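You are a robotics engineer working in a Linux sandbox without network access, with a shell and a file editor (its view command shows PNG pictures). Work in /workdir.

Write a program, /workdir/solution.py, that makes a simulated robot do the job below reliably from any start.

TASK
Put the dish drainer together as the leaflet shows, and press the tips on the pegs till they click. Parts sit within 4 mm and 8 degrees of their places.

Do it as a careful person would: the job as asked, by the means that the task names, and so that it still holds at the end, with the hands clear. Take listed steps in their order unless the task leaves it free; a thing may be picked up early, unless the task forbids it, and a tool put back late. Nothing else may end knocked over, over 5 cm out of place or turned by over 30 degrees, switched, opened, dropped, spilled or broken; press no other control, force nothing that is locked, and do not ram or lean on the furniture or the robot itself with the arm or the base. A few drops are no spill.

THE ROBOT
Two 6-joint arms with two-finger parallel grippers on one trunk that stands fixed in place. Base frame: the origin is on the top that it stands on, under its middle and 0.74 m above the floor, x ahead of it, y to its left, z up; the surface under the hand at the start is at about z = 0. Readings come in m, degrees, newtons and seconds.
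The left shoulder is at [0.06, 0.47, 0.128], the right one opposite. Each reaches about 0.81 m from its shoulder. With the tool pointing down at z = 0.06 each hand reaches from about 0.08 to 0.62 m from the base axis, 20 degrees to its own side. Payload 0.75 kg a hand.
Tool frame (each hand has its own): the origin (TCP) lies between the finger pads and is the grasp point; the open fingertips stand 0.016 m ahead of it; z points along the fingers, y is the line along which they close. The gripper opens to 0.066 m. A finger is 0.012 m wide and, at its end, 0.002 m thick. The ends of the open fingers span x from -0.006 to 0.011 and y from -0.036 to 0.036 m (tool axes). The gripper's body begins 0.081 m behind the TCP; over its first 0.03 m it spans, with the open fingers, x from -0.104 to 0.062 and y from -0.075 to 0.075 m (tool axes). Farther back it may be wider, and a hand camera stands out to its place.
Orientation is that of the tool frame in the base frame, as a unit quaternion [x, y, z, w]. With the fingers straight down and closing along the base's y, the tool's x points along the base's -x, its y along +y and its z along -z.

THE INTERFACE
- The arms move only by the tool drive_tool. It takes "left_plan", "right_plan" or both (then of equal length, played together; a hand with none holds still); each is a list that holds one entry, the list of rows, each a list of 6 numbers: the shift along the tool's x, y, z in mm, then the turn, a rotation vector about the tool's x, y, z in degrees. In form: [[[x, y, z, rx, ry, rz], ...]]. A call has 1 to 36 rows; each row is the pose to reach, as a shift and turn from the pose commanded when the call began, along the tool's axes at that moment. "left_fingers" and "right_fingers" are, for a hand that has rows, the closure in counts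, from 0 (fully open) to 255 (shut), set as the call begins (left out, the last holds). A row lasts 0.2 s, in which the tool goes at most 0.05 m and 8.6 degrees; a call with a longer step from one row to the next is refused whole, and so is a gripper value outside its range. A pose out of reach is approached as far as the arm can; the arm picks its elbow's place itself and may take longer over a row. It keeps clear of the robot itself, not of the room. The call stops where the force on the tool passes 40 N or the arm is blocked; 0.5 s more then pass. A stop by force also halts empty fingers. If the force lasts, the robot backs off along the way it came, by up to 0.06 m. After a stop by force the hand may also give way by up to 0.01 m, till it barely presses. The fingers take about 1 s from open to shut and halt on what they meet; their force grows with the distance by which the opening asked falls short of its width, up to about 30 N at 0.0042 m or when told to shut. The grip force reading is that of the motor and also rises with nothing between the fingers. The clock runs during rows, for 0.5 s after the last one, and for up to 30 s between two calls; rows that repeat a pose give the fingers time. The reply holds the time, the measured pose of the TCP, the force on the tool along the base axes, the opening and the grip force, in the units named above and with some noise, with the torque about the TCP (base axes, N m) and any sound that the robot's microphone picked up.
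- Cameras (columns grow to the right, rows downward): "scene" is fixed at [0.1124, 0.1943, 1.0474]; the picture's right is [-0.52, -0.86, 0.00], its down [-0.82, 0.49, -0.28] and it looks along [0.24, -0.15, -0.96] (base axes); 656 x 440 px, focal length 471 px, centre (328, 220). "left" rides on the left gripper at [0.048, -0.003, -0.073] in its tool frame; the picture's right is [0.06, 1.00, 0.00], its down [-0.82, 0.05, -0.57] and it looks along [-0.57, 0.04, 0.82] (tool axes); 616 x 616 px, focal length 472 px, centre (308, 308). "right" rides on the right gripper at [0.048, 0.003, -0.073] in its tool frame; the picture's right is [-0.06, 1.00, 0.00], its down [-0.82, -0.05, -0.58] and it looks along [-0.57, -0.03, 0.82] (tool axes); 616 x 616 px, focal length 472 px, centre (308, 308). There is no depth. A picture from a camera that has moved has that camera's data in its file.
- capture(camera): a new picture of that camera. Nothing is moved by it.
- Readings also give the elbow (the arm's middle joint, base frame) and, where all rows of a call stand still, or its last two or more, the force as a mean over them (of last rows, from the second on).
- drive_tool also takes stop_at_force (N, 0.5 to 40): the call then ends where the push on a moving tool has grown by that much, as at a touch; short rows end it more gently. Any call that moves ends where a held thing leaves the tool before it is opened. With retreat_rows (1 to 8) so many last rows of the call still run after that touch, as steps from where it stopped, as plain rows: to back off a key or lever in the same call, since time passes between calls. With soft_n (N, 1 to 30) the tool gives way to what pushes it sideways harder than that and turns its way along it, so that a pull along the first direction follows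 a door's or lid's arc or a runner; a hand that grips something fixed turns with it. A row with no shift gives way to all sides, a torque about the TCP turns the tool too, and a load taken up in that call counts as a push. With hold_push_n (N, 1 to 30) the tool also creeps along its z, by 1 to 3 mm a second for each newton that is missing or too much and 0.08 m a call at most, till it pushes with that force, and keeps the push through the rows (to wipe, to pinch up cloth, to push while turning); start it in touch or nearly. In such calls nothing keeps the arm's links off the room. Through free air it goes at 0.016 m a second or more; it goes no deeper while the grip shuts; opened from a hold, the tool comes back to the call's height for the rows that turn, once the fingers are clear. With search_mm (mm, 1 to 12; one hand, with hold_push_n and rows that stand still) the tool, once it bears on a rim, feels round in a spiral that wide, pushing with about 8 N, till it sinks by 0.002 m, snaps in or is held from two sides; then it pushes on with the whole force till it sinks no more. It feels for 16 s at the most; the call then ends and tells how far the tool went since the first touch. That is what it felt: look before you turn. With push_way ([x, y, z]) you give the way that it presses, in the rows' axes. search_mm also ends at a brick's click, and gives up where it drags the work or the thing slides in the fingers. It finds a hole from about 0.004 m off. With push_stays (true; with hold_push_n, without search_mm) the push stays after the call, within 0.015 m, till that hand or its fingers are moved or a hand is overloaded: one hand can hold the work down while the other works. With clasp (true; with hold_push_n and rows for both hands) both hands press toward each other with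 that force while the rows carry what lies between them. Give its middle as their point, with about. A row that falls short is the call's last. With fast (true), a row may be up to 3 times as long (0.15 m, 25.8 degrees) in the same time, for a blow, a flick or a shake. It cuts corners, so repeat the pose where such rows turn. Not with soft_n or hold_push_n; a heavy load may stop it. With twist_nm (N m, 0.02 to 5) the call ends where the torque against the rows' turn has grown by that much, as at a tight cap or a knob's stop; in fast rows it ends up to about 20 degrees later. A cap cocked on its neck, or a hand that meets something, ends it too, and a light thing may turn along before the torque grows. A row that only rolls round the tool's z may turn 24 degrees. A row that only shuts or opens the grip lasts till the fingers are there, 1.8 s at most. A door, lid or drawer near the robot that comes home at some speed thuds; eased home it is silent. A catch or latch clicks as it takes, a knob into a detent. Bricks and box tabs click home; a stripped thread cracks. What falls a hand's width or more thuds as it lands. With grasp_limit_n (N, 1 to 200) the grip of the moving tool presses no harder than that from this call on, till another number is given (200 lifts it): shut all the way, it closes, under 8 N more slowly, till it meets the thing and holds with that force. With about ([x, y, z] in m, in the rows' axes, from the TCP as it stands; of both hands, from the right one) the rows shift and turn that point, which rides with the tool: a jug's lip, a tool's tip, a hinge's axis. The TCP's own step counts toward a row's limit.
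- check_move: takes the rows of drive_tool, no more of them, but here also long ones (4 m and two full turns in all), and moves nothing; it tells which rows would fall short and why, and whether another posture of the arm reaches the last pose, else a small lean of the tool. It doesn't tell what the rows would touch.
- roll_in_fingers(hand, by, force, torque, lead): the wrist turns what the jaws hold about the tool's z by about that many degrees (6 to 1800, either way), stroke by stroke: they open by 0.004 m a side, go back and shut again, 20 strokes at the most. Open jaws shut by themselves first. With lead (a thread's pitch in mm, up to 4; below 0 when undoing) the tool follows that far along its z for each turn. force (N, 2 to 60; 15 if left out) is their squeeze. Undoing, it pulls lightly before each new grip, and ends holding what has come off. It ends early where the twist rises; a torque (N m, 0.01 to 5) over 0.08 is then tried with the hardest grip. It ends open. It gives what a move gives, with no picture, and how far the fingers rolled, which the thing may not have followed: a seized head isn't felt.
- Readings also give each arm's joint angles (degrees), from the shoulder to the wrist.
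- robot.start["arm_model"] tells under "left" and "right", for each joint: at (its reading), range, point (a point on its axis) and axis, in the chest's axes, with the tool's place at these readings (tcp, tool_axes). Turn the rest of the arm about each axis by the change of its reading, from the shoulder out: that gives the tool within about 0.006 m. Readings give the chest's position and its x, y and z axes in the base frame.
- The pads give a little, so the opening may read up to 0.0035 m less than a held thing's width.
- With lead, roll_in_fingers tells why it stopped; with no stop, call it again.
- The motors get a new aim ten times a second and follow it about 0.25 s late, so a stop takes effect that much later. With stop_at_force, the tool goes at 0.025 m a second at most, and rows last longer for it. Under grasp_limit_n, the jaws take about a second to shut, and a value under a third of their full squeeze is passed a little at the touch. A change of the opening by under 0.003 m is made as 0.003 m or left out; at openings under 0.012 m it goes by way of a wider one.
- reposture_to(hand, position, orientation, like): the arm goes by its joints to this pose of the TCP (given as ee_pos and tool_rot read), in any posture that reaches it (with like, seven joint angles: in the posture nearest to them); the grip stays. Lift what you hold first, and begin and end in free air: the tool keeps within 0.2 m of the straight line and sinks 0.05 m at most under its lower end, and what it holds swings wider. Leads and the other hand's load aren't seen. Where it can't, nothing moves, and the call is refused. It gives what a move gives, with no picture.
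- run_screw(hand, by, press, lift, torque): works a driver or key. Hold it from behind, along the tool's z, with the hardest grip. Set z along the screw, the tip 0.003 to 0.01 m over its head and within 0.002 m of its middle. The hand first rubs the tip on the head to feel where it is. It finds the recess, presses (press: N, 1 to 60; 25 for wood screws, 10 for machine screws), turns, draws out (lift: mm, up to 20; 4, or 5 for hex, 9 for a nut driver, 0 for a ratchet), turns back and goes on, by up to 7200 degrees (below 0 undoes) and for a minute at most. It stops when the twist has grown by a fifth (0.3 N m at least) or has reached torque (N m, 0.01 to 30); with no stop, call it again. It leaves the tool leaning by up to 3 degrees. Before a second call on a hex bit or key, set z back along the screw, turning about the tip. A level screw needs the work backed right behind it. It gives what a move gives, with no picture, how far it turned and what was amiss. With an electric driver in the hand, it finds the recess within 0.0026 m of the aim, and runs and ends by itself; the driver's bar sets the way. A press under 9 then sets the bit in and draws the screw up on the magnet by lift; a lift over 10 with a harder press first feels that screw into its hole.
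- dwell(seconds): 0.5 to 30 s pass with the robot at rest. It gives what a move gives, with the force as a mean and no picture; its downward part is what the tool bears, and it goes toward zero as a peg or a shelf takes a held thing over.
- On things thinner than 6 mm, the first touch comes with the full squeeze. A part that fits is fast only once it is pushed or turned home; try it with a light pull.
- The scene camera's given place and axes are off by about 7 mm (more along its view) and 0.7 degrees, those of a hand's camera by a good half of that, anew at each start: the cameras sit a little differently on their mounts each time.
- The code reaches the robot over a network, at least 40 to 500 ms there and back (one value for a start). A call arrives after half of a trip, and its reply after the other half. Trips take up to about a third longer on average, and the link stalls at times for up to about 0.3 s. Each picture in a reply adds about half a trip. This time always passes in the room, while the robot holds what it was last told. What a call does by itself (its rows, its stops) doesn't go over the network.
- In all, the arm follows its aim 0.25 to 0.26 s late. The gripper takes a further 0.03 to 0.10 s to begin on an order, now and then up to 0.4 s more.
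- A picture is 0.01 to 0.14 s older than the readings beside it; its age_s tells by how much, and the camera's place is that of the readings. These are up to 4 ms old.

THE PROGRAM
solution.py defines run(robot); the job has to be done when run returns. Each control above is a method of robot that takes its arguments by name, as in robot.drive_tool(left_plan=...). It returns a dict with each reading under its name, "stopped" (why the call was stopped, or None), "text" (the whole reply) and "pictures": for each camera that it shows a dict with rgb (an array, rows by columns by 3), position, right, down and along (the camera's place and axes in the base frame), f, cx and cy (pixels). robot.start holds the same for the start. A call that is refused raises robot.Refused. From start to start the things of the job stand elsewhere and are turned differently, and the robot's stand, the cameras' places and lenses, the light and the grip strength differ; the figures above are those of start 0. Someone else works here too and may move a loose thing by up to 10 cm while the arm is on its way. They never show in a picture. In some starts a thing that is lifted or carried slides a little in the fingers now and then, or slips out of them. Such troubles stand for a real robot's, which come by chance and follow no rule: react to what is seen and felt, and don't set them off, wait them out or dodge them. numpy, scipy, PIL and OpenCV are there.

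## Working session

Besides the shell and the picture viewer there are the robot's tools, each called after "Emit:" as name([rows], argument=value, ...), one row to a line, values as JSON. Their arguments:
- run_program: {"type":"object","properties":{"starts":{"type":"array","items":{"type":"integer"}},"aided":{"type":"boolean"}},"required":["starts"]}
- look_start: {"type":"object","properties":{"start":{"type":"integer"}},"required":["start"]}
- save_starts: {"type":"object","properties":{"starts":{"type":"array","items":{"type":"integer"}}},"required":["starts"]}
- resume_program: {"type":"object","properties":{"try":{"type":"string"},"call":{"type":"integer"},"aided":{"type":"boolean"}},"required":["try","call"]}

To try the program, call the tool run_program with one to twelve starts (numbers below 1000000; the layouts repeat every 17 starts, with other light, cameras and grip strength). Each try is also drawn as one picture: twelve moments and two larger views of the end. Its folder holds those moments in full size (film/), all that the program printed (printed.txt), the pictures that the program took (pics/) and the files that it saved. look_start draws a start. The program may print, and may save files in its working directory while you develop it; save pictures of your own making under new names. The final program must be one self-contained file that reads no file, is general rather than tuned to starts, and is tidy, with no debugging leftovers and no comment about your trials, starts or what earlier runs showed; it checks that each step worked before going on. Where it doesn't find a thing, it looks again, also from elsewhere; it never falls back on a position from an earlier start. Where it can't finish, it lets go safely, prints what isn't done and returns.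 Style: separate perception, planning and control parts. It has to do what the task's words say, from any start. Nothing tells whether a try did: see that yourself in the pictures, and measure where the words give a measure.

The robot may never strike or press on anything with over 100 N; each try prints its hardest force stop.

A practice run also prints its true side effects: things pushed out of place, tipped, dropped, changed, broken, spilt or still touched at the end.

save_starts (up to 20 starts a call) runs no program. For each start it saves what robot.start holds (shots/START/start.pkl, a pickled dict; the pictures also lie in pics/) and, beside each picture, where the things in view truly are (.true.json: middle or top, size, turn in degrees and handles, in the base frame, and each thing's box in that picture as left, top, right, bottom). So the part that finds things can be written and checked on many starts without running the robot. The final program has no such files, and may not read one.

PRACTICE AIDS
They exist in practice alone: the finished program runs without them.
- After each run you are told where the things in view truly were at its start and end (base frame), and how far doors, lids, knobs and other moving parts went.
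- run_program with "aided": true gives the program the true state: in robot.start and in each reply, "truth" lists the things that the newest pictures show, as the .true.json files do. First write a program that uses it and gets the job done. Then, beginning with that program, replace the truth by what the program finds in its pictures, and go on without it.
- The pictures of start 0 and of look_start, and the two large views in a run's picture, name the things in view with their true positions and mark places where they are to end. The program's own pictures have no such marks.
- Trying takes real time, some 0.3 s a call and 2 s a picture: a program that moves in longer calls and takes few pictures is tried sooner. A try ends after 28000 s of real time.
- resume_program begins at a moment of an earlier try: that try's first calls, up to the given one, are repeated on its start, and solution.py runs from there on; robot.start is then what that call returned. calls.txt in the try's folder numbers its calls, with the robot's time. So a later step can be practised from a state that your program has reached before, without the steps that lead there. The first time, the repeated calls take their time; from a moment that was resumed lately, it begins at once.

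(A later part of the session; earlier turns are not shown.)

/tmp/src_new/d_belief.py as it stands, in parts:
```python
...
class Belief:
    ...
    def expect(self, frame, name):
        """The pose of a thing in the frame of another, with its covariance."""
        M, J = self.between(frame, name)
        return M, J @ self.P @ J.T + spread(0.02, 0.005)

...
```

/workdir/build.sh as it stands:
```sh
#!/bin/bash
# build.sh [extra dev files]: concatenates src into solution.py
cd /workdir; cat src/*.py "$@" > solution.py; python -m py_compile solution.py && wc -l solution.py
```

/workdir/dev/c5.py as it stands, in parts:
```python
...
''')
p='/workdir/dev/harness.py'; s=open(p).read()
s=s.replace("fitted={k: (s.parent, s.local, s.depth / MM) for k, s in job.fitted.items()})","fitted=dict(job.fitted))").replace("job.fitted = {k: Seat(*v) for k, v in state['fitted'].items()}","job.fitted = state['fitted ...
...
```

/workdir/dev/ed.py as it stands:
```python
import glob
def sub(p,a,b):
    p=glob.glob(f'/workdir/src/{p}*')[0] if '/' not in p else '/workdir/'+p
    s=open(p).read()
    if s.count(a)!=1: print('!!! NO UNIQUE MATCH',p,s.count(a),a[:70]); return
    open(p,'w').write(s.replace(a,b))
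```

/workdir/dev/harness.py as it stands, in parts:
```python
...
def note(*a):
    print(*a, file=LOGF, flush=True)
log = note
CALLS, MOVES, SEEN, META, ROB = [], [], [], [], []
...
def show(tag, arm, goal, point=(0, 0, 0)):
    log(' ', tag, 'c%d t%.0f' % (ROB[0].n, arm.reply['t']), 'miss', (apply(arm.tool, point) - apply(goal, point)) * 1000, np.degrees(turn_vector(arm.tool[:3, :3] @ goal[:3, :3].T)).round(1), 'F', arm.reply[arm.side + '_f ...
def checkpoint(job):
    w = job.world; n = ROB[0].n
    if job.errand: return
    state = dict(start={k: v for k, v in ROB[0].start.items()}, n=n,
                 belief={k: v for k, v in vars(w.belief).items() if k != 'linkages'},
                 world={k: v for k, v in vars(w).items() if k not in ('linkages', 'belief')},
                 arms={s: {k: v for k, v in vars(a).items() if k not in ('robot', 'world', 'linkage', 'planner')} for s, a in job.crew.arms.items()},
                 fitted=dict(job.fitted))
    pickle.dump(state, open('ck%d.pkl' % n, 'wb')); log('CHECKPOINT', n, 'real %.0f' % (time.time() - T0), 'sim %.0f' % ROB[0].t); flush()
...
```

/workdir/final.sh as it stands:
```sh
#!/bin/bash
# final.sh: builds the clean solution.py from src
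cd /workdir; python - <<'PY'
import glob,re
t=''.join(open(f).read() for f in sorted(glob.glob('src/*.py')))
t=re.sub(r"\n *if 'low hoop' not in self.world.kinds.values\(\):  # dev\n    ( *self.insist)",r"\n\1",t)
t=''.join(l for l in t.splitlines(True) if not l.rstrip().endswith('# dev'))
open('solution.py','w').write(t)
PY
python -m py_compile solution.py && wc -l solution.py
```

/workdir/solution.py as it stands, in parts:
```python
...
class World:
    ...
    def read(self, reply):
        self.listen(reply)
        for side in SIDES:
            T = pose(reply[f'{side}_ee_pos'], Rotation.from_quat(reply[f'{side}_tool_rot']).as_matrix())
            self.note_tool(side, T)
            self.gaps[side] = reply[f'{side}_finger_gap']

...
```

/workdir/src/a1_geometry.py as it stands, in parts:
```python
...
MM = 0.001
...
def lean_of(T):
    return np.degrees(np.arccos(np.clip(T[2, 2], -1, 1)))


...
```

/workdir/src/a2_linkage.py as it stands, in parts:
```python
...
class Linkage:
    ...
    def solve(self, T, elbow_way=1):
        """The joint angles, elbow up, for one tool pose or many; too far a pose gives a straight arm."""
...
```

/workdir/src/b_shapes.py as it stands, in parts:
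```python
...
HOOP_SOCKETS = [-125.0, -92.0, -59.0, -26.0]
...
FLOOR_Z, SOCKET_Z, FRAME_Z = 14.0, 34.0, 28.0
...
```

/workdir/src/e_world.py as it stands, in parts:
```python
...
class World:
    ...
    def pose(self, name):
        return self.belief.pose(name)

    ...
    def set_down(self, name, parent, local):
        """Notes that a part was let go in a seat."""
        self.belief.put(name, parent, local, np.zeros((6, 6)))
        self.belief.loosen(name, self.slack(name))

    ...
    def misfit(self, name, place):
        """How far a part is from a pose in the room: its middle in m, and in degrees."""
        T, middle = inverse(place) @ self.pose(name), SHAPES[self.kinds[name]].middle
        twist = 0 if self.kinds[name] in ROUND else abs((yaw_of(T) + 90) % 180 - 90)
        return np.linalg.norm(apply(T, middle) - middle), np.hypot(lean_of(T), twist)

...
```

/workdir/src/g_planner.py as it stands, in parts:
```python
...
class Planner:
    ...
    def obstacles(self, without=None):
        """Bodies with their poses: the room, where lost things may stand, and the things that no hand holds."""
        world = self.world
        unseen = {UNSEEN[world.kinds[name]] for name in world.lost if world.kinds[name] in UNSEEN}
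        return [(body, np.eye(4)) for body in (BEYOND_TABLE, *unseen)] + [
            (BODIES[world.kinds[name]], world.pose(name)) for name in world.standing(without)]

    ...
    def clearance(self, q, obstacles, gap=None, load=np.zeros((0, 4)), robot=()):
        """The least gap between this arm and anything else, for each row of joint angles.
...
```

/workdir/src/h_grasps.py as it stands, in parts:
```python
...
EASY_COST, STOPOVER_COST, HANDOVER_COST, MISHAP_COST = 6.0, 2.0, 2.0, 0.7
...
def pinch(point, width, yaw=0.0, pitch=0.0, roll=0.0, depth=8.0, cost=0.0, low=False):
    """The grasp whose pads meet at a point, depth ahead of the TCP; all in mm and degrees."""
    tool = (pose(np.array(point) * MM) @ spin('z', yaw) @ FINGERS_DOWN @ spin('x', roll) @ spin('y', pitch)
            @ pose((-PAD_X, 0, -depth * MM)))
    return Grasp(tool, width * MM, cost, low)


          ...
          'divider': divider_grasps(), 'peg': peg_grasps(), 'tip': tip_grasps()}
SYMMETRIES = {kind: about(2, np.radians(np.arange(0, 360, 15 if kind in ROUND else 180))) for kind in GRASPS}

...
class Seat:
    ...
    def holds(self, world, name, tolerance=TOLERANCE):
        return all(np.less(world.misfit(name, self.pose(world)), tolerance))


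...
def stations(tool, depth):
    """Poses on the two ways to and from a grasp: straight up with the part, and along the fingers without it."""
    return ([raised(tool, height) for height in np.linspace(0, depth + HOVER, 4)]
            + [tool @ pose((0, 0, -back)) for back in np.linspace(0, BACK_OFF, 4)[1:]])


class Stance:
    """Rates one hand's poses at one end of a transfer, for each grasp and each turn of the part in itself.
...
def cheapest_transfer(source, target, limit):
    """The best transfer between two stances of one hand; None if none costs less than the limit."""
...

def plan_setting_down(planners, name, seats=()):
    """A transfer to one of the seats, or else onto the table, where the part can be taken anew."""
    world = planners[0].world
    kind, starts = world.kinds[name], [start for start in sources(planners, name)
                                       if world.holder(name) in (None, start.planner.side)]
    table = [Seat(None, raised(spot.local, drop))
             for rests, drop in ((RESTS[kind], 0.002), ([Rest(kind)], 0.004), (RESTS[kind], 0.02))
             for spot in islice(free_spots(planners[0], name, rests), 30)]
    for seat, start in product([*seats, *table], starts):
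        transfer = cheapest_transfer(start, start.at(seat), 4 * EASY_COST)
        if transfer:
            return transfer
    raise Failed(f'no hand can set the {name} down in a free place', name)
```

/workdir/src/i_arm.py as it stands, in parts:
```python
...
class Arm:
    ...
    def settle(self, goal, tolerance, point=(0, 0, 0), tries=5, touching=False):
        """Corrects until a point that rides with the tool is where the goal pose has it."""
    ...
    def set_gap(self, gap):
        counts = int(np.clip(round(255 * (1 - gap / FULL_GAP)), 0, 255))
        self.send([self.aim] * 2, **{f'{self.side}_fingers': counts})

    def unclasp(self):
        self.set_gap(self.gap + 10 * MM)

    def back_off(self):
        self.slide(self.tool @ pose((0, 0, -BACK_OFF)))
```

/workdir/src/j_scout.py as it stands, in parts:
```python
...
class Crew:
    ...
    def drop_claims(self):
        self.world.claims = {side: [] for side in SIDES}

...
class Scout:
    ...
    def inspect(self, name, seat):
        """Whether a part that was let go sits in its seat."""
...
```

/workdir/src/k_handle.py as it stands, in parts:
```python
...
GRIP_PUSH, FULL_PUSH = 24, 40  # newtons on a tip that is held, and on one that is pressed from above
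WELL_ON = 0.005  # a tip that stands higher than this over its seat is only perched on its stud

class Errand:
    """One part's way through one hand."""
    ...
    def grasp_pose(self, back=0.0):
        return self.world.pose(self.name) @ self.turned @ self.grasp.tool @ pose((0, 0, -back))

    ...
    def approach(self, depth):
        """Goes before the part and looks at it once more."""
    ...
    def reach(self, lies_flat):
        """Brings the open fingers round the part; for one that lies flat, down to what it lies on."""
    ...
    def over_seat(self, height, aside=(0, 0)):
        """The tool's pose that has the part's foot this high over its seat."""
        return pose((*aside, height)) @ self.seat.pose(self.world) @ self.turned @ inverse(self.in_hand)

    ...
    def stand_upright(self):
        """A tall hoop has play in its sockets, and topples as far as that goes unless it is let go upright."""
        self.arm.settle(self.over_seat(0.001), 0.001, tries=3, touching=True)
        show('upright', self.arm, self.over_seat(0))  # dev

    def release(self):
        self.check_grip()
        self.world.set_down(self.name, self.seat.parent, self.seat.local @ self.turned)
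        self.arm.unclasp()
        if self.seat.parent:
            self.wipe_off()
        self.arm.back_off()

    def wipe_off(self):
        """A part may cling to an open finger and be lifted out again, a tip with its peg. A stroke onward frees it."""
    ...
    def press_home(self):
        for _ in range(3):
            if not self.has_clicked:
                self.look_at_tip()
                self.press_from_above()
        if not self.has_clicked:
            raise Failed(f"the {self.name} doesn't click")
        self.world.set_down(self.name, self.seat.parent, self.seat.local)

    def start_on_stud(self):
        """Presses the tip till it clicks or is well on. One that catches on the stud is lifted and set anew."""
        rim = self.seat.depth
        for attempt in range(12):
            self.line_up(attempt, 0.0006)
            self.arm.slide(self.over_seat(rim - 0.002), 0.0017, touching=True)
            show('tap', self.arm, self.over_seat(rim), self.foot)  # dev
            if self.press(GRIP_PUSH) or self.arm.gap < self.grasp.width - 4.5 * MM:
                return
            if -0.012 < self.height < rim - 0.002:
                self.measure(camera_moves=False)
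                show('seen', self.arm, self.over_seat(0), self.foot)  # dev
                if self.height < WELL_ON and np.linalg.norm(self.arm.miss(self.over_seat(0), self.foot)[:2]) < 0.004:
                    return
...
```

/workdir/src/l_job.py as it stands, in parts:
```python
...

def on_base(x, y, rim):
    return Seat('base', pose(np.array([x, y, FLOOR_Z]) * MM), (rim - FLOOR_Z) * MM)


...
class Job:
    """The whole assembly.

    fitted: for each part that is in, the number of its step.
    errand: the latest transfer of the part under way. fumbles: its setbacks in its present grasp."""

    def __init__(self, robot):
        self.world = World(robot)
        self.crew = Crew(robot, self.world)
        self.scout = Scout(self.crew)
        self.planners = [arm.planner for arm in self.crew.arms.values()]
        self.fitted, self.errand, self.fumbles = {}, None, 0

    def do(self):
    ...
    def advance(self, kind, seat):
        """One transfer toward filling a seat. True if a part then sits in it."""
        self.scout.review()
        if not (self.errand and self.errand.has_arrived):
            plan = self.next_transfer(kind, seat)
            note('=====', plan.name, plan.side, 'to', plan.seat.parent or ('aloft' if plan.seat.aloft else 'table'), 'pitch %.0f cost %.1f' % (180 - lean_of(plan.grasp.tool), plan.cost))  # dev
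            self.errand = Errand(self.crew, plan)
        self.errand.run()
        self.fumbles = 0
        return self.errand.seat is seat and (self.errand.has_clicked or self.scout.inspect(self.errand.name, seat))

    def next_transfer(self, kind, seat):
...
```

```bash
cd /workdir/dev; cat > /tmp/ed1.py <<'E'
from ed import sub
sub('h_', '''SYMMETRIES = {kind''', '''CENTRINGS = [pinch((0, 0, 105), 6, 90, pitch, roll, 8, (roll / 25) ** 2)
             for pitch in range(-45, 46, 15) for roll in range(-30, 31, 15)]
SYMMETRIES = {kind''')
sub('h_', '''def plan_setting_down(''', '''def plan_centring(planners, name, seat):
    """The easiest way for a hand to pinch the top of a seated tall hoop, or None."""
    stances = [Stance(planner, name, CENTRINGS, seat, taking=True) for planner in planners]
    transfers = [cheapest_transfer(stance, stance, 2 * EASY_COST) for stance in stances]
    return min(filter(None, transfers), key=lambda transfer: transfer.cost, default=None)


def plan_setting_down(''')
sub('k_', '''WELL_ON = 0.005 ''', '''CLEAR_GAP = 0.026  # fingers this far apart can't touch a hoop between them, however it leans in its sockets
WELL_ON = 0.005 ''')
sub('k_', '''        self.arm.settle(self.over_seat(0.001), 0.001, tries=3, touching=True)
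        show('upright', self.arm, self.over_seat(0))  # dev
''', '''        self.arm.settle(self.over_seat(-0.001), 0.001, tries=3, touching=True)
        show('upright', self.arm, self.over_seat(0))  # dev

    def centre(self):
        """Rights a hoop that has toppled: the fingers shut on its top where that belongs, and let go again."""
        self.approach(0.0)
        self.reach(lies_flat=False)
        self.world.set_down(self.name, self.seat.parent, self.seat.local)
        self.arm.settle(self.grasp_pose(), 0.001, touching=True)
        self.arm.set_gap(0)
        show('centred', self.arm, self.grasp_pose())  # dev
        self.release()
''')
sub('k_', '''        self.world.set_down(self.name, self.seat.parent, self.seat.local @ self.turned)
        self.arm.unclasp()
        if self.seat.parent:
            self.wipe_off()
        self.arm.back_off()
''', '''        self.world.set_down(self.name, self.seat.parent, self.seat.local)
        self.arm.unclasp()
        if self.kind.endswith('hoop') and self.has_room_for(CLEAR_GAP):
            self.arm.set_gap(CLEAR_GAP)
        elif self.seat.parent:
            self.wipe_off()
        self.arm.back_off()

    def has_room_for(self, gap):
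        """Whether the hand can open this far and back off."""
        planner = self.arm.planner
        q = planner.linkage.solve(np.array(stations(self.arm.tool, 0.0)))
        note('  room to open %.1f' % (1000 * planner.clearance(q, planner.obstacles(without=self.name), gap).min()))  # dev
        return planner.clearance(q, planner.obstacles(without=self.name), gap).min() > 0.004
''')
sub('l_', '''        return self.errand.seat is seat and (self.errand.has_clicked or self.scout.inspect(self.errand.name, seat))
''', '''        done = self.errand.seat is seat and (self.errand.has_clicked or self.scout.inspect(self.errand.name, seat))
        return done and (kind != 'tall hoop' or self.straighten(self.errand.name, seat))

    def straighten(self, name, seat):
        """Rights a tall hoop that leans in its sockets, a few times at the most. True if it then sits in its seat."""
        tell_lean(self.world, name)  # dev
        while self.centrings.count(name) < 4 and not seat.holds(self.world, name, UPRIGHT):
            self.centrings.append(name)
            self.crew.drop_claims()
            plan = plan_centring(self.planners, name, seat)
            if plan:
                note('===== centring', name, plan.side, 'pitch %.0f cost %.1f' % (180 - lean_of(plan.grasp.tool), plan.cost))  # dev
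                self.errand = Errand(self.crew, plan)
                self.errand.centre()
                if not self.scout.inspect(name, seat):
                    return False
                tell_lean(self.world, name)  # dev
        return True
''')
sub('l_', '''self.fitted, self.errand, self.fumbles = {}, None, 0''', '''self.fitted, self.errand, self.fumbles, self.centrings = {}, None, 0, []''')
sub('l_', '''fumbles: its setbacks in its present grasp."""''', '''fumbles: its setbacks in its present grasp.
    centrings: a hoop's name for each try at righting it."""''')
sub('l_', '''def on_base(x, y, rim):''', '''UPRIGHT = (0.0024, 2.7)  # a tall hoop within this of its seat, in m and degrees, is left as it stands


def on_base(x, y, rim):''')
sub('dev/harness.py', '''def checkpoint(job):''', '''def true_tilts():
    return [(t['centre'][:2], t['tilt']) for t in ROB[0].truth or [] if 'tall' in t['name'] and t['centre'][2] < 0.0705]
def tell_lean(world, name):
    M, C = world.belief.expect('base', name)
    x = min(HOOP_SOCKETS, key=lambda x: abs(x - M[0, 3] * 1000))
    log('LEAN', name, 'est %.1f +- %.1f deg, off %.1f mm' % (lean_of(M), np.degrees(C[4, 4] ** 0.5), 1000 * world.misfit(name, world.pose('base') @ pose((x * MM, 0, FLOOR_Z * MM)))[0]), 'true', true_tilts())
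def checkpoint(job):
    log('TILTS', len(job.fitted), [t for _, t in sorted(true_tilts())])''')
E
PYTHONPATH=. python /tmp/ed1.py; cd ..; cat > dev/hoops.py <<'E'


_steps = leaflet_steps
def leaflet_steps(world): return _steps(world)[:4]
Job.undone = lambda self: []
E
./build.sh dev/harness.py dev/hoops.py; sed -n 28,58p src/l_job.py
```

```text
2852 solution.py
    fitted: for each part that is in, the number of its step.
    errand: the latest transfer of the part under way. fumbles: its setbacks in its present grasp.
    centrings: a hoop's name for each try at righting it."""

    def __init__(self, robot):
        self.world = World(robot)
        self.crew = Crew(robot, self.world)
        self.scout = Scout(self.crew)
        self.planners = [arm.planner for arm in self.crew.arms.values()]
        self.fitted, self.errand, self.fumbles, self.centrings = {}, None, 0, []

    def do(self):
        if 'low hoop' not in self.world.kinds.values():  # dev
            self.insist(3, self.scout.survey)
        steps = leaflet_steps(self.world)
        for _ in range(3):
            for number, (kind, seat) in enumerate(steps):
                if number not in self.fitted.values():
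                    checkpoint(self)  # dev
                    self.insist(10, self.advance, kind, seat)
                    self.fitted[self.errand.name], self.errand = number, None
                    for planner in self.planners:
                        planner.mishaps.clear()
            self.insist(3, self.audit)
            if len(self.fitted) == len(steps):
                return
        raise Failed("some parts don't stay in their seats")

    def insist(self, tries, work, *arguments):
        """Repeats a piece of work until it says that it is done, recovering from each setback."""
        trouble = None
```

```bash
cd /workdir; cat > dev/force.py <<'E'
UPRIGHT = (0, 0)
E
./build.sh dev/harness.py dev/hoops.py dev/force.py
```

```text
2853 solution.py
```

Emit:
run_program(starts=[76,78,80,82,85,86], aided=true)

```text
start 76: the program ran to its end; ended at 632 s after 327 calls; force stops 0; side effects: none; picture: runs/053_start76/film.png
truly, at the start (base frame, m): drainer base middle [0.336, 0.055, 0.017], turned -96.0 degrees; tall plate hoop middle [0.38, 0.359, 0.072], turned -74.0 degrees; tall plate hoop middle [0.403, 0.282, 0.072], turned -74.0 degrees; low plate hoop middle [0.369, 0.397, 0.054], turned -74.0 degrees; low plate hoop middle [0.391, 0.321, 0.054], turned -74.0 degrees; glass peg middle [0.485, -0.218, 0.077], turned -116.0 degrees; glass peg middle [0.465, -0.258, 0.077], turned -116.0 degrees; glass peg middle [0.446, -0.299, 0.077], turned -116.0 degrees; cutlery cup middle [0.146, -0.07, 0.045], turned 178.0 degrees; cup divider middle [0.424, -0.343, 0.074], turned -116.0 degrees; peg tip middle [0.463, -0.415, 0.011], turned 6.0 degrees; peg holder middle [0.452, -0.285, 0.021], turned -116.0 degrees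; drainer leaflet middle [0.61, 0.101, 0.133], turned -87.0 degrees; hoop holder middle [0.386, 0.34, 0.021], turned -74.0 degrees
truly, at the end (base frame, m): drainer base middle [0.336, 0.055, 0.017], turned -96.0 degrees; tall plate hoop middle [0.351, 0.182, 0.068], turned -96.0 degrees; tall plate hoop middle [0.347, 0.146, 0.068], turned -96.0 degrees; low plate hoop middle [0.343, 0.114, 0.05], turned -96.0 degrees; low plate hoop middle [0.339, 0.081, 0.05], turned -96.0 degrees; glass peg middle [0.485, -0.218, 0.077], turned -116.0 degrees; glass peg middle [0.465, -0.258, 0.077], turned -116.0 degrees; glass peg middle [0.446, -0.299, 0.077], turned -116.0 degrees; cutlery cup middle [0.146, -0.07, 0.045], turned 178.0 degrees; cup divider middle [0.424, -0.343, 0.074], turned -116.0 degrees; peg tip middle [0.463, -0.415, 0.011], turned 6.0 degrees; hoop holder middle [0.384, 0.34, 0.021], turned -73.0 degrees; peg holder middle [0.452, -0.285, 0.021], turned -116.0 degrees

start 78: the program ran to its end; ended at 504 s after 313 calls; force stops 0; side effects: none; picture: runs/053_start78/film.png
truly, at the start (base frame, m): drainer base middle [0.228, -0.036, 0.017], turned 87.0 degrees; tall plate hoop middle [0.34, 0.335, 0.072], turned -114.0 degrees; tall plate hoop middle [0.308, 0.262, 0.072], turned -114.0 degrees; low plate hoop middle [0.356, 0.372, 0.054], turned -114.0 degrees; low plate hoop middle [0.324, 0.298, 0.054], turned -114.0 degrees; glass peg middle [0.417, -0.187, 0.077], turned -75.0 degrees; glass peg middle [0.429, -0.231, 0.077], turned -75.0 degrees; glass peg middle [0.441, -0.274, 0.077], turned -75.0 degrees; cutlery cup middle [0.211, -0.294, 0.045], turned 29.0 degrees; cup divider middle [0.454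, -0.321, 0.074], turned -75.0 degrees; peg tip middle [0.324, -0.246, 0.011], turned -88.0 degrees; peg tip middle [0.423, 0.114, 0.011], turned -12.0 degrees; peg tip middle [0.54, -0.291, 0.011], turned -87.0 degrees; peg holder middle [0.437, -0.26, 0.021], turned -75.0 degrees; drainer leaflet middle [0.599, 0.072, 0.133], turned -88.0 degrees; hoop holder middle [0.332, 0.317, 0.021], turned -114.0 degrees
truly, at the end (base frame, m): drainer base middle [0.228, -0.036, 0.017], turned 87.0 degrees; tall plate hoop middle [0.222, -0.16, 0.068], turned -93.0 degrees; tall plate hoop middle [0.223, -0.128, 0.068], turned -93.0 degrees; low plate hoop middle [0.225, -0.093, 0.05], turned 87.0 degrees; low plate hoop middle [0.227, -0.062, 0.05], turned -93.0 degrees; glass peg middle [0.417, -0.187, 0.077], turned -75.0 degrees; glass peg middle [0.429, -0.231, 0.077], turned -75.0 degrees; glass peg middle [0.441, -0.274, 0.077], turned -75.0 degrees; cutlery cup middle [0.211, -0.294, 0.045], turned 29.0 degrees; cup divider middle [0.454, -0.321, 0.074], turned -75.0 degrees; peg tip middle [0.324, -0.246, 0.011], turned -88.0 degrees; peg tip middle [0.423, 0.114, 0.011], turned -12.0 degrees; peg tip middle [0.54, -0.291, 0.011], turned -87.0 degrees; hoop holder middle [0.331, 0.317, 0.021], turned -113.0 degrees; peg holder middle [0.437, -0.26, 0.021], turned -75.0 degrees; carbon cartridge middle [0.4, -0.745, 0.056], turned -90.0 degrees

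start 80: the program ran to its end; ended at 529 s after 284 calls; force stops 0; side effects: none; picture: runs/053_start80/film.png
truly, at the start (base frame, m): drainer base middle [0.369, 0.048, 0.017], turned 85.0 degrees; tall plate hoop middle [0.282, 0.351, 0.072], turned -77.0 degrees; tall plate hoop middle [0.3, 0.273, 0.072], turned -77.0 degrees; low plate hoop middle [0.273, 0.389, 0.054], turned -77.0 degrees; low plate hoop middle [0.291, 0.312, 0.054], turned -77.0 degrees; glass peg middle [0.437, -0.176, 0.077], turned -92.0 degrees; glass peg middle [0.435, -0.221, 0.077], turned -92.0 degrees; glass peg middle [0.433, -0.266, 0.077], turned -92.0 degrees; cutlery cup middle [0.444, -0.44, 0.045], turned -7.0 degrees; cup divider middle [0.431, -0.315, 0.074], turned -92.0 degrees; peg tip middle [0.656, -0.241, 0.011], turned 179.0 degrees; peg tip middle [0.296, -0.42, 0.011], turned 91.0 degrees; peg tip middle [0.243, -0.38, 0.011], turned -120.0 degrees; peg holder middle [0.434, -0.251, 0.021], turned -92.0 degrees; hoop holder middle [0.286, 0.331, 0.021], turned -77.0 degrees; drainer leaflet middle [0.648, 0.043, 0.133], turned -87.0 degrees
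truly, at the end (base frame, m): drainer base middle [0.369, 0.048, 0.017], turned 85.0 degrees; tall plate hoop middle [0.36, -0.044, 0.068], turned 85.0 degrees; tall plate hoop middle [0.358, -0.077, 0.068], turned -95.0 degrees; low plate hoop middle [0.363, -0.011, 0.05], turned -95.0 degrees; low plate hoop middle [0.366, 0.022, 0.05], turned -95.0 degrees; glass peg middle [0.437, -0.176, 0.077], turned -92.0 degrees; glass peg middle [0.435, -0.221, 0.077], turned -92.0 degrees; glass peg middle [0.433, -0.266, 0.077], turned -92.0 degrees; cutlery cup middle [0.444, -0.44, 0.045], turned -7.0 degrees; cup divider middle [0.431, -0.315, 0.074], turned -92.0 degrees; peg tip middle [0.656, -0.241, 0.011], turned 179.0 degrees; peg tip middle [0.296, -0.42, 0.011], turned 91.0 degrees; peg tip middle [0.243, -0.38, 0.011], turned -120.0 degrees; hoop holder middle [0.286, 0.331, 0.021], turned -77.0 degrees; peg holder middle [0.434, -0.251, 0.021], turned -92.0 degrees

start 82: the program ran to its end; ended at 506 s after 305 calls; force stops 0; side effects: none; picture: runs/053_start82/film.png
truly, at the start (base frame, m): drainer base middle [0.312, 0.019, 0.017], turned 15.0 degrees; tall plate hoop middle [0.224, 0.33, 0.072], turned -67.0 degrees; tall plate hoop middle [0.255, 0.256, 0.072], turned -67.0 degrees; low plate hoop middle [0.209, 0.367, 0.054], turned -67.0 degrees; low plate hoop middle [0.24, 0.293, 0.054], turned -67.0 degrees; glass peg middle [0.376, -0.215, 0.077], turned -96.0 degrees; glass peg middle [0.371, -0.26, 0.077], turned -96.0 degrees; glass peg middle [0.367, -0.305, 0.077], turned -96.0 degrees; cutlery cup middle [0.131, -0.241, 0.045], turned -118.0 degrees; cup divider middle [0.362, -0.353, 0.074], turned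 -96.0 degrees; peg tip middle [0.283, -0.207, 0.011], turned -34.0 degrees; peg tip middle [0.1, -0.339, 0.011], turned 100.0 degrees; peg tip middle [0.588, -0.286, 0.011], turned -14.0 degrees; peg holder middle [0.368, -0.29, 0.021], turned -96.0 degrees; hoop holder middle [0.232, 0.311, 0.021], turned -67.0 degrees; drainer leaflet middle [0.625, -0.025, 0.133], turned -90.0 degrees
truly, at the end (base frame, m): drainer base middle [0.312, 0.019, 0.017], turned 15.0 degrees; tall plate hoop middle [0.222, -0.006, 0.068], turned -165.0 degrees; tall plate hoop middle [0.192, -0.014, 0.068], turned -165.0 degrees; low plate hoop middle [0.289, 0.012, 0.05], turned -165.0 degrees; low plate hoop middle [0.256, 0.003, 0.05], turned -165.0 degrees; glass peg middle [0.376, -0.215, 0.077], turned -96.0 degrees; glass peg middle [0.371, -0.26, 0.077], turned -96.0 degrees; glass peg middle [0.367, -0.305, 0.077], turned -96.0 degrees; cutlery cup middle [0.131, -0.241, 0.045], turned -118.0 degrees; cup divider middle [0.362, -0.353, 0.074], turned -96.0 degrees; peg tip middle [0.283, -0.207, 0.011], turned -34.0 degrees; peg tip middle [0.588, -0.286, 0.011], turned -14.0 degrees; peg holder middle [0.368, -0.29, 0.021], turned -96.0 degrees; hoop holder middle [0.232, 0.312, 0.021], turned -67.0 degrees

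start 85: the program ran to its end; ended at 459 s after 283 calls; force stops 0; side effects: none; picture: runs/053_start85/film.png
truly, at the start (base frame, m): drainer base middle [0.345, 0.037, 0.017], turned -157.0 degrees; tall plate hoop middle [0.42, 0.382, 0.072], turned -116.0 degrees; tall plate hoop middle [0.384, 0.31, 0.072], turned -116.0 degrees; glass peg middle [0.407, -0.178, 0.077], turned -85.0 degrees; glass peg middle [0.41, -0.223, 0.077], turned -85.0 degrees; glass peg middle [0.414, -0.268, 0.077], turned -85.0 degrees; cutlery cup middle [0.247, -0.42, 0.045], turned 122.0 degrees; cup divider middle [0.418, -0.317, 0.074], turned -85.0 degrees; peg tip middle [0.147, -0.214, 0.011], turned -70.0 degrees; peg tip middle [0.323, -0.193, 0.011], turned 118.0 degrees; peg tip middle [0.53, -0.335, 0.011], turned 127.0 degrees; peg holder middle [0.413, -0.253, 0.021], turned -85.0 degrees; hoop holder middle [0.411, 0.364, 0.021], turned -116.0 degrees; drainer leaflet middle [0.671, 0.061, 0.133], turned -91.0 degrees
truly, at the end (base frame, m): drainer base middle [0.345, 0.037, 0.017], turned -157.0 degrees; tall plate hoop middle [0.429, 0.073, 0.068], turned -157.0 degrees; tall plate hoop middle [0.46, 0.086, 0.068], turned -157.0 degrees; low plate hoop middle [0.367, 0.047, 0.05], turned -157.0 degrees; low plate hoop middle [0.399, 0.06, 0.05], turned -157.0 degrees; glass peg middle [0.407, -0.178, 0.077], turned -85.0 degrees; glass peg middle [0.41, -0.223, 0.077], turned -85.0 degrees; glass peg middle [0.414, -0.268, 0.077], turned -85.0 degrees; cutlery cup middle [0.247, -0.42, 0.045], turned 122.0 degrees; cup divider middle [0.418, -0.317, 0.074], turned -85.0 degrees; peg tip middle [0.147, -0.214, 0.011],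 turned -70.0 degrees; peg tip middle [0.323, -0.193, 0.011], turned 118.0 degrees; peg tip middle [0.53, -0.335, 0.011], turned 127.0 degrees; hoop holder middle [0.41, 0.365, 0.021], turned -116.0 degrees; peg holder middle [0.413, -0.253, 0.021], turned -85.0 degrees; carbon cartridge middle [0.4, -0.745, 0.056], turned -90.0 degrees

start 86: the program ran to its end; ended at 648 s after 347 calls; force stops 0; side effects: none; picture: runs/053_start86/film.png
truly, at the start (base frame, m): drainer base middle [0.241, 0.068, 0.017], turned 162.0 degrees; tall plate hoop middle [0.453, 0.335, 0.072], turned -89.0 degrees; tall plate hoop middle [0.455, 0.255, 0.072], turned -89.0 degrees; low plate hoop middle [0.452, 0.375, 0.054], turned -89.0 degrees; low plate hoop middle [0.454, 0.295, 0.054], turned -89.0 degrees; glass peg middle [0.487, -0.121, 0.077], turned -91.0 degrees; glass peg middle [0.486, -0.166, 0.077], turned -91.0 degrees; glass peg middle [0.485, -0.211, 0.077], turned -91.0 degrees; cutlery cup middle [0.261, -0.344, 0.045], turned 122.0 degrees; cup divider middle [0.484, -0.26, 0.074], turned -91.0 degrees; peg tip middle [0.262, -0.472, 0.011], turned 91.0 degrees; peg tip middle [0.41, -0.11, 0.011], turned -75.0 degrees; peg tip middle [0.426, -0.423, 0.011], turned -1.0 degrees; peg holder middle [0.485, -0.196, 0.021], turned -91.0 degrees; hoop holder middle [0.453, 0.315, 0.021], turned -89.0 degrees; drainer leaflet middle [0.648, 0.141, 0.133], turned -84.0 degrees
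truly, at the end (base frame, m): drainer base middle [0.241, 0.068, 0.017], turned 162.0 degrees; tall plate hoop middle [0.36, 0.028, 0.068], turned 162.0 degrees; tall plate hoop middle [0.328, 0.039, 0.068], turned 162.0 degrees; low plate hoop middle [0.297, 0.049, 0.05], turned 162.0 degrees; low plate hoop middle [0.267, 0.059, 0.05], turned 162.0 degrees; glass peg middle [0.487, -0.121, 0.077], turned -91.0 degrees; glass peg middle [0.486, -0.166, 0.077], turned -91.0 degrees; glass peg middle [0.485, -0.211, 0.077], turned -91.0 degrees; cutlery cup middle [0.261, -0.344, 0.045], turned 122.0 degrees; cup divider middle [0.484, -0.26, 0.074], turned -91.0 degrees; peg tip middle [0.262, -0.472, 0.011], turned 91.0 degrees; peg tip middle [0.41, -0.11, 0.011], turned -75.0 degrees; peg tip middle [0.426, -0.423, 0.011], turned -1.0 degrees; hoop holder middle [0.452, 0.315, 0.021], turned -89.0 degrees; carbon cartridge middle [0.4, -0.745, 0.056], turned -90.0 degrees; peg holder middle [0.485, -0.196, 0.021], turned -91.0 degrees
```

```bash
cd /workdir; cp old/final1/solution.py solution.py; for d in runs/053_*; do echo $d; grep -E "^(LEAN|TILTS|SETBACK|NOT|=====|  room to)" $d/log.txt | sed -E 's/LEAN hoop . est //; s/===== centring hoop . /C:/; s/===== /#/; s/ deg, off//; s/\(\[[-0-9., ]+\], ([0-9])\)/\1/g; s/ true//; s/  room to open /r/; s/ cost//; s/pitch //; s/ \+- /±/' | tr '\n' '|'; echo; done
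```

```text
runs/053_start76
TILTS 0 []|#hoop 3 left to base 0 0.0|r60.0|0.0±0.2 0.2 mm [0]|C:left 0 0.0|r60.0|2.7±0.2 2.3 mm [3]|C:left 0 0.0|r60.0|0.6±0.3 0.5 mm [0]|C:left 0 0.0|r60.0|0.7±0.3 0.6 mm [0]|C:left 0 0.0|r60.0|3.3±0.2 2.6 mm [3]|TILTS 1 [3]|#hoop 1 left to base 0 0.0|r13.9|0.4±0.2 0.6 mm [3, 0]|C:left 0 0.0|r14.4|3.5±0.2 3.0 mm [3, 3]|C:left 0 0.0|r15.5|0.5±0.3 0.5 mm [3, 0]|C:left 0 0.0|r14.7|0.5±0.3 0.5 mm [3, 0]|C:left 0 0.0|r15.5|0.7±0.3 0.6 mm [3, 0]|TILTS 2 [0, 3]|#hoop 4 left to base 12 0.3|r4.7|TILTS 3 [0, 3]|#hoop 2 left to base 0 0.0|r8.2|
runs/053_start78
TILTS 0 []|#hoop 3 left to base 38 1.3|r60.0|1.1±0.3 0.9 mm [0]|C:right 0 0.1|r60.0|0.8±0.2 0.9 mm [0]|C:right 0 0.1|r60.0|0.8±0.2 0.7 mm [0]|C:right 0 0.1|r60.0|0.3±0.2 0.3 mm [0]|C:right 0 0.1|r60.0|0.3±0.2 0.2 mm [0]|TILTS 1 [0]|#hoop 1 left to base 28 0.7|r8.7|0.4±0.2 0.1 mm [0, 0]|C:right 0 0.1|r10.6|0.2±0.2 0.7 mm [0, 0]|C:right 0 0.1|r12.6|0.3±0.2 0.5 mm [0, 0]|C:right 0 0.1|r9.8|0.2±0.2 0.4 mm [0, 0]|C:right 0 0.1|r9.6|0.3±0.2 0.2 mm [0, 0]|TILTS 2 [0, 0]|#hoop 4 left to base 12 0.4|r6.3|TILTS 3 [0, 0]|#hoop 2 left to base 12 0.2|r4.8|
runs/053_start80
TILTS 0 []|#hoop 1 left to base 28 0.7|r60.0|0.2±0.1 0.4 mm [0]|C:right 0 0.1|r60.0|0.6±0.2 0.5 mm [0]|C:right 0 0.1|r60.0|2.8±0.2 2.3 mm [3]|C:right 0 0.1|r60.0|0.1±0.2 0.2 mm [0]|C:right 0 0.1|r60.0|0.1±0.2 0.1 mm [0]|TILTS 1 [0]|#hoop 3 left to base 18 0.5|r9.2|0.2±0.2 0.5 mm [0, 0]|C:right 15 0.4|r9.5|2.0±0.2 1.8 mm [2, 0]|C:right 15 0.4|r9.4|0.9±0.2 0.8 mm [0, 0]|C:right 15 0.4|r9.2|2.1±0.2 2.1 mm [2, 0]|C:right 15 0.4|r12.3|0.8±0.2 0.8 mm [0, 0]|TILTS 2 [0, 0]|#hoop 4 left to base 12 0.2|r5.5|TILTS 3 [0, 0]|#hoop 2 left to base 12 0.2|r10.5|
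runs/053_start82
TILTS 0 []|#hoop 1 left to base 0 0.0|r60.0|0.3±0.2 0.6 mm [0]|C:left 0 0.0|r60.0|2.3±0.2 1.9 mm [2]|C:left 0 0.0|r60.0|2.5±0.2 2.2 mm [2]|C:left 0 0.0|r60.0|2.3±0.2 2.0 mm [2]|C:left 0 0.0|r60.0|0.7±0.2 0.6 mm [0]|TILTS 1 [0]|#hoop 3 left to base 0 0.2|r7.4|0.2±0.2 0.4 mm [0, 0]|C:left 0 0.0|r11.2|0.7±0.2 0.5 mm [0, 0]|C:left 0 0.0|r10.1|0.7±0.2 0.5 mm [0, 0]|C:left 0 0.0|r10.3|0.3±0.2 0.3 mm [0, 0]|C:left 0 0.0|r9.6|2.7±0.2 2.2 mm [3, 0]|TILTS 2 [0, 3]|#hoop 2 left to base 12 0.2|r5.9|TILTS 3 [0, 3]|#hoop 4 left to base 12 0.2|r2.1|
runs/053_start85
TILTS 0 []|#hoop 1 left to base 12 0.1|r60.0|0.2±0.2 0.2 mm [0]|C:left 15 0.2|r60.0|0.4±0.2 0.3 mm [0]|C:left 15 0.2|r60.0|2.2±0.2 1.6 mm [2]|C:left 15 0.2|r60.0|0.6±0.3 0.5 mm [0]|C:left 15 0.2|r60.0|0.7±0.2 0.6 mm [0]|TILTS 1 [0]|#hoop 3 left to base 12 0.1|r7.7|0.3±0.1 0.2 mm [0, 0]|C:left 15 0.3|r9.6|0.1±0.3 0.1 mm [0, 0]|C:left 15 0.3|r10.4|3.9±0.2 3.5 mm [4, 0]|C:left 15 0.3|r11.1|0.2±0.3 0.2 mm [0, 0]|C:left 15 0.3|r9.9|0.7±0.3 0.5 mm [0, 0]|TILTS 2 [0, 0]|#hoop 2 left to base 12 0.2|r5.5|TILTS 3 [0, 0]|#hoop 4 left to base 0 0.0|r6.5|
runs/053_start86
TILTS 0 []|#hoop 3 left to base 12 0.1|r60.0|1.8±0.1 1.9 mm [2]|C:left 15 0.2|r60.0|4.0±0.2 3.2 mm [4]|C:left 15 0.2|r60.0|0.5±0.2 0.6 mm [0]|C:left 15 0.2|r60.0|3.8±0.2 3.1 mm [4]|C:left 15 0.2|r60.0|0.5±0.2 0.9 mm [0]|TILTS 1 [0]|#hoop 1 left to base 0 0.0|r8.7|0.4±0.2 0.7 mm [0, 0]|C:left 0 0.0|r11.2|0.1±0.3 0.1 mm [0, 0]|C:left 0 0.0|r11.1|0.2±0.2 0.1 mm [0, 0]|C:left 0 0.0|r10.6|4.0±0.2 3.4 mm [0, 4]|C:left 0 0.0|r10.8|0.3±0.3 0.2 mm [0, 0]|TILTS 2 [0, 0]|#hoop 4 left to base 12 0.3|r0.7|TILTS 3 [0, 0]|#hoop 2 left to base 0 0.0|r5.9|
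```

```bash
cd /workdir
./final.sh; python dev/unused.py; diff old/final1/solution.py solution.py
```

```text
2714 solution.py
unused globals []
undefined set()
long []
1607a1608,1609
> CENTRINGS = [pinch((0, 0, 105), 6, 90, pitch, roll, 8, (roll / 25) ** 2)
>              for pitch in range(-45, 46, 15) for roll in range(-30, 31, 15)]
1764a1767,1773
> def plan_centring(planners, name, seat):
>     """The easiest way for a hand to pinch the top of a seated tall hoop, or None."""
>     stances = [Stance(planner, name, CENTRINGS, seat, taking=True) for planner in planners]
>     transfers = [cheapest_transfer(stance, stance, 2 * EASY_COST) for stance in stances]
>     return min(filter(None, transfers), key=lambda transfer: transfer.cost, default=None)
> 
> 
2215a2225
> CLEAR_GAP = 0.026  # fingers this far apart can't touch a hoop between them, however it leans in its sockets
2456c2466,2475
<         self.arm.settle(self.over_seat(0.001), 0.001, tries=3, touching=True)
---
>         self.arm.settle(self.over_seat(-0.001), 0.001, tries=3, touching=True)
> 
>     def centre(self):
>         """Rights a hoop that has toppled: the fingers shut on its top where that belongs, and let go again."""
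>         self.approach(0.0)
>         self.reach(lies_flat=False)
>         self.world.set_down(self.name, self.seat.parent, self.seat.local)
>         self.arm.settle(self.grasp_pose(), 0.001, touching=True)
>         self.arm.set_gap(0)
>         self.release()
2460c2479
<         self.world.set_down(self.name, self.seat.parent, self.seat.local @ self.turned)
---
>         self.world.set_down(self.name, self.seat.parent, self.seat.local)
2462c2481,2483
<         if self.seat.parent:
---
>         if self.kind.endswith('hoop') and self.has_room_for(CLEAR_GAP):
>             self.arm.set_gap(CLEAR_GAP)
>         elif self.seat.parent:
2465a2487,2492
>     def has_room_for(self, gap):
>         """Whether the hand can open this far and back off."""
>         planner = self.arm.planner
>         q = planner.linkage.solve(np.array(stations(self.arm.tool, 0.0)))
>         return planner.clearance(q, planner.obstacles(without=self.name), gap).min() > 0.004
> 
2547a2575,2577
> UPRIGHT = (0.0024, 2.7)  # a tall hoop within this of its seat, in m and degrees, is left as it stands
> 
> 
2567c2597,2598
<     errand: the latest transfer of the part under way. fumbles: its setbacks in its present grasp."""
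---
>     errand: the latest transfer of the part under way. fumbles: its setbacks in its present grasp.
>     centrings: a hoop's name for each try at righting it."""
2574c2605
<         self.fitted, self.errand, self.fumbles = {}, None, 0
---
>         self.fitted, self.errand, self.fumbles, self.centrings = {}, None, 0, []
2625c2656,2670
<         return self.errand.seat is seat and (self.errand.has_clicked or self.scout.inspect(self.errand.name, seat))
---
>         done = self.errand.seat is seat and (self.errand.has_clicked or self.scout.inspect(self.errand.name, seat))
>         return done and (kind != 'tall hoop' or self.straighten(self.errand.name, seat))
> 
>     def straighten(self, name, seat):
>         """Rights a tall hoop that leans in its sockets, a few times at the most. True if it then sits in its seat."""
>         while self.centrings.count(name) < 4 and not seat.holds(self.world, name, UPRIGHT):
>             self.centrings.append(name)
>             self.crew.drop_claims()
>             plan = plan_centring(self.planners, name, seat)
>             if plan:
>                 self.errand = Errand(self.crew, plan)
>                 self.errand.centre()
>                 if not self.scout.inspect(name, seat):
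>                     return False
>         return True
```

```bash
cd /workdir; mkdir -p old/final2; cp -r solution.py src old/final2/; wc -l solution.py; python -c "import ast;ast.parse(open('solution.py').read())"; cat dev/chk040.py; ls
```

```text
2714 solution.py
import numpy as np
# base(x,y,yaw), tall x2, low x2, pegs x3, cup, divider, tips x3  (mm; z equal to nominal in all)
D={
75:[(319,36,-91),(320,161,-91),(320,128,-91),(320,95,-91),(319,62,-91),(268,6),(263,-73),(368,5),(356,-70,89),(356,-70,89),(369,5),(263,-73),(268,6)],
76:[(336,55,-96),(351,183,-96),(346,146,-96),(343,114,-96),(340,81,-96),(269,-48),(383,20),(283,31),(362,-54,84),(363,-53,-96),(383,20),(269,-48),(283,31)],
77:[(237,0,10),(114,-21,-170),(147,-16,-170),(179,-11,-171),(212,-5,-170),(275,-44),(355,-36),(258,54),(334,54,-171),(335,54,-171),(275,-44),(258,54),(355,-36)],
78:[(228,-36,87),(221,-164,-93),(224,-127,-93),(225,-95,86),(227,-62,-94),(180,-3),(280,-8),(288,72),(195,71,88),(195,71,-92),(280,-8),(180,-3),(288,72)],
79:[(253,29,-13),(132,58,167),(164,50,167),(196,43,166),(228,35,167),(271,-26),(348,-49),(294,71),(364,42,168),(364,42,168),(271,-26),(294,71),(348,-49)],
80:[(369,48,85),(360,-46,85),(358,-78,-95),(364,-11,-95),(367,22,-95),(422,73),(322,82),(434,152),(341,156,84),(342,155,-96),(422,73),(434,152),(322,82)],
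81:[(223,57,-90),(222,182,-90),(222,149,-90),(222,116,-90),(223,83,-90),(173,26),(169,-53),(273,27),(261,-48,-89),(261,-47,91),(273,27),(169,-53),(173,26)],
82:[(312,19,15),(224,-5,15),(195,-13,-165),(287,12,15),(256,3,-165),(355,-21),(433,-5),(328,75),(404,83,15),(405,84,-164),(355,-21),(433,-5),(328,76)],
83:[(412,41,83),(396,-85,-97),(400,-50,-97),(404,-17,-97),(409,15,-97),(466,65),(365,77),(481,143),(388,151,83),(388,152,-97),(466,65),(481,143),(365,77)],
84:[(225,26,-98),(238,117,-98),(243,150,-98),(229,52,-98),(234,84,-98),(171,3),(155,-75),(270,-11),(248,-84,-98),(247,-84,-98),(155,-75),(270,-11),(171,3)],
85:[(345,37,-157),(429,73,-157),(460,86,-157),(369,47,-157),(399,60,-157),(337,-22),(298,71),(222,45),(263,-39,-156),(263,-39,-155),(222,45),(298,71),(337,-22)],
86:[(241,68,162),(360,28,162),(329,39,162),(297,49,162),(266,60,162),(197,29),(229,125),(155,155),(129,66,161),(129,66,-19),(229,125),(197,29),(154,155)]}
P=[(30,50),(30,-50),(110,-55)]
S=[[(-125,0),(-92,0)]]*2+[[(-59,0),(-26,0)]]*2+[P]*3+[[(105,38)]]*2+[P]*3
for s,d in D.items():
    b=d[0];a=np.radians(b[2]);R=np.array([[np.cos(a),np.sin(a)],[-np.sin(a),np.cos(a)]])
    loc=[R@(np.array(p[:2])-b[:2]) for p in d[1:]]
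    e=[min(np.linalg.norm(l-np.array(q)) for q in seats) for l,seats in zip(loc,S)]
    t=[abs((p[2]-b[2]+90)%180-90) for p in d[1:] if len(p)>2]
    print(s,' '.join('%.1f'%x for x in e),'| max turn',max(t),'| tall dx',['%.1f'%(l[0]) for l in loc[:2]])
__pycache__
build.sh
dev
final.sh
old
pics
runs
shots
solution.py
src
start0
v
```

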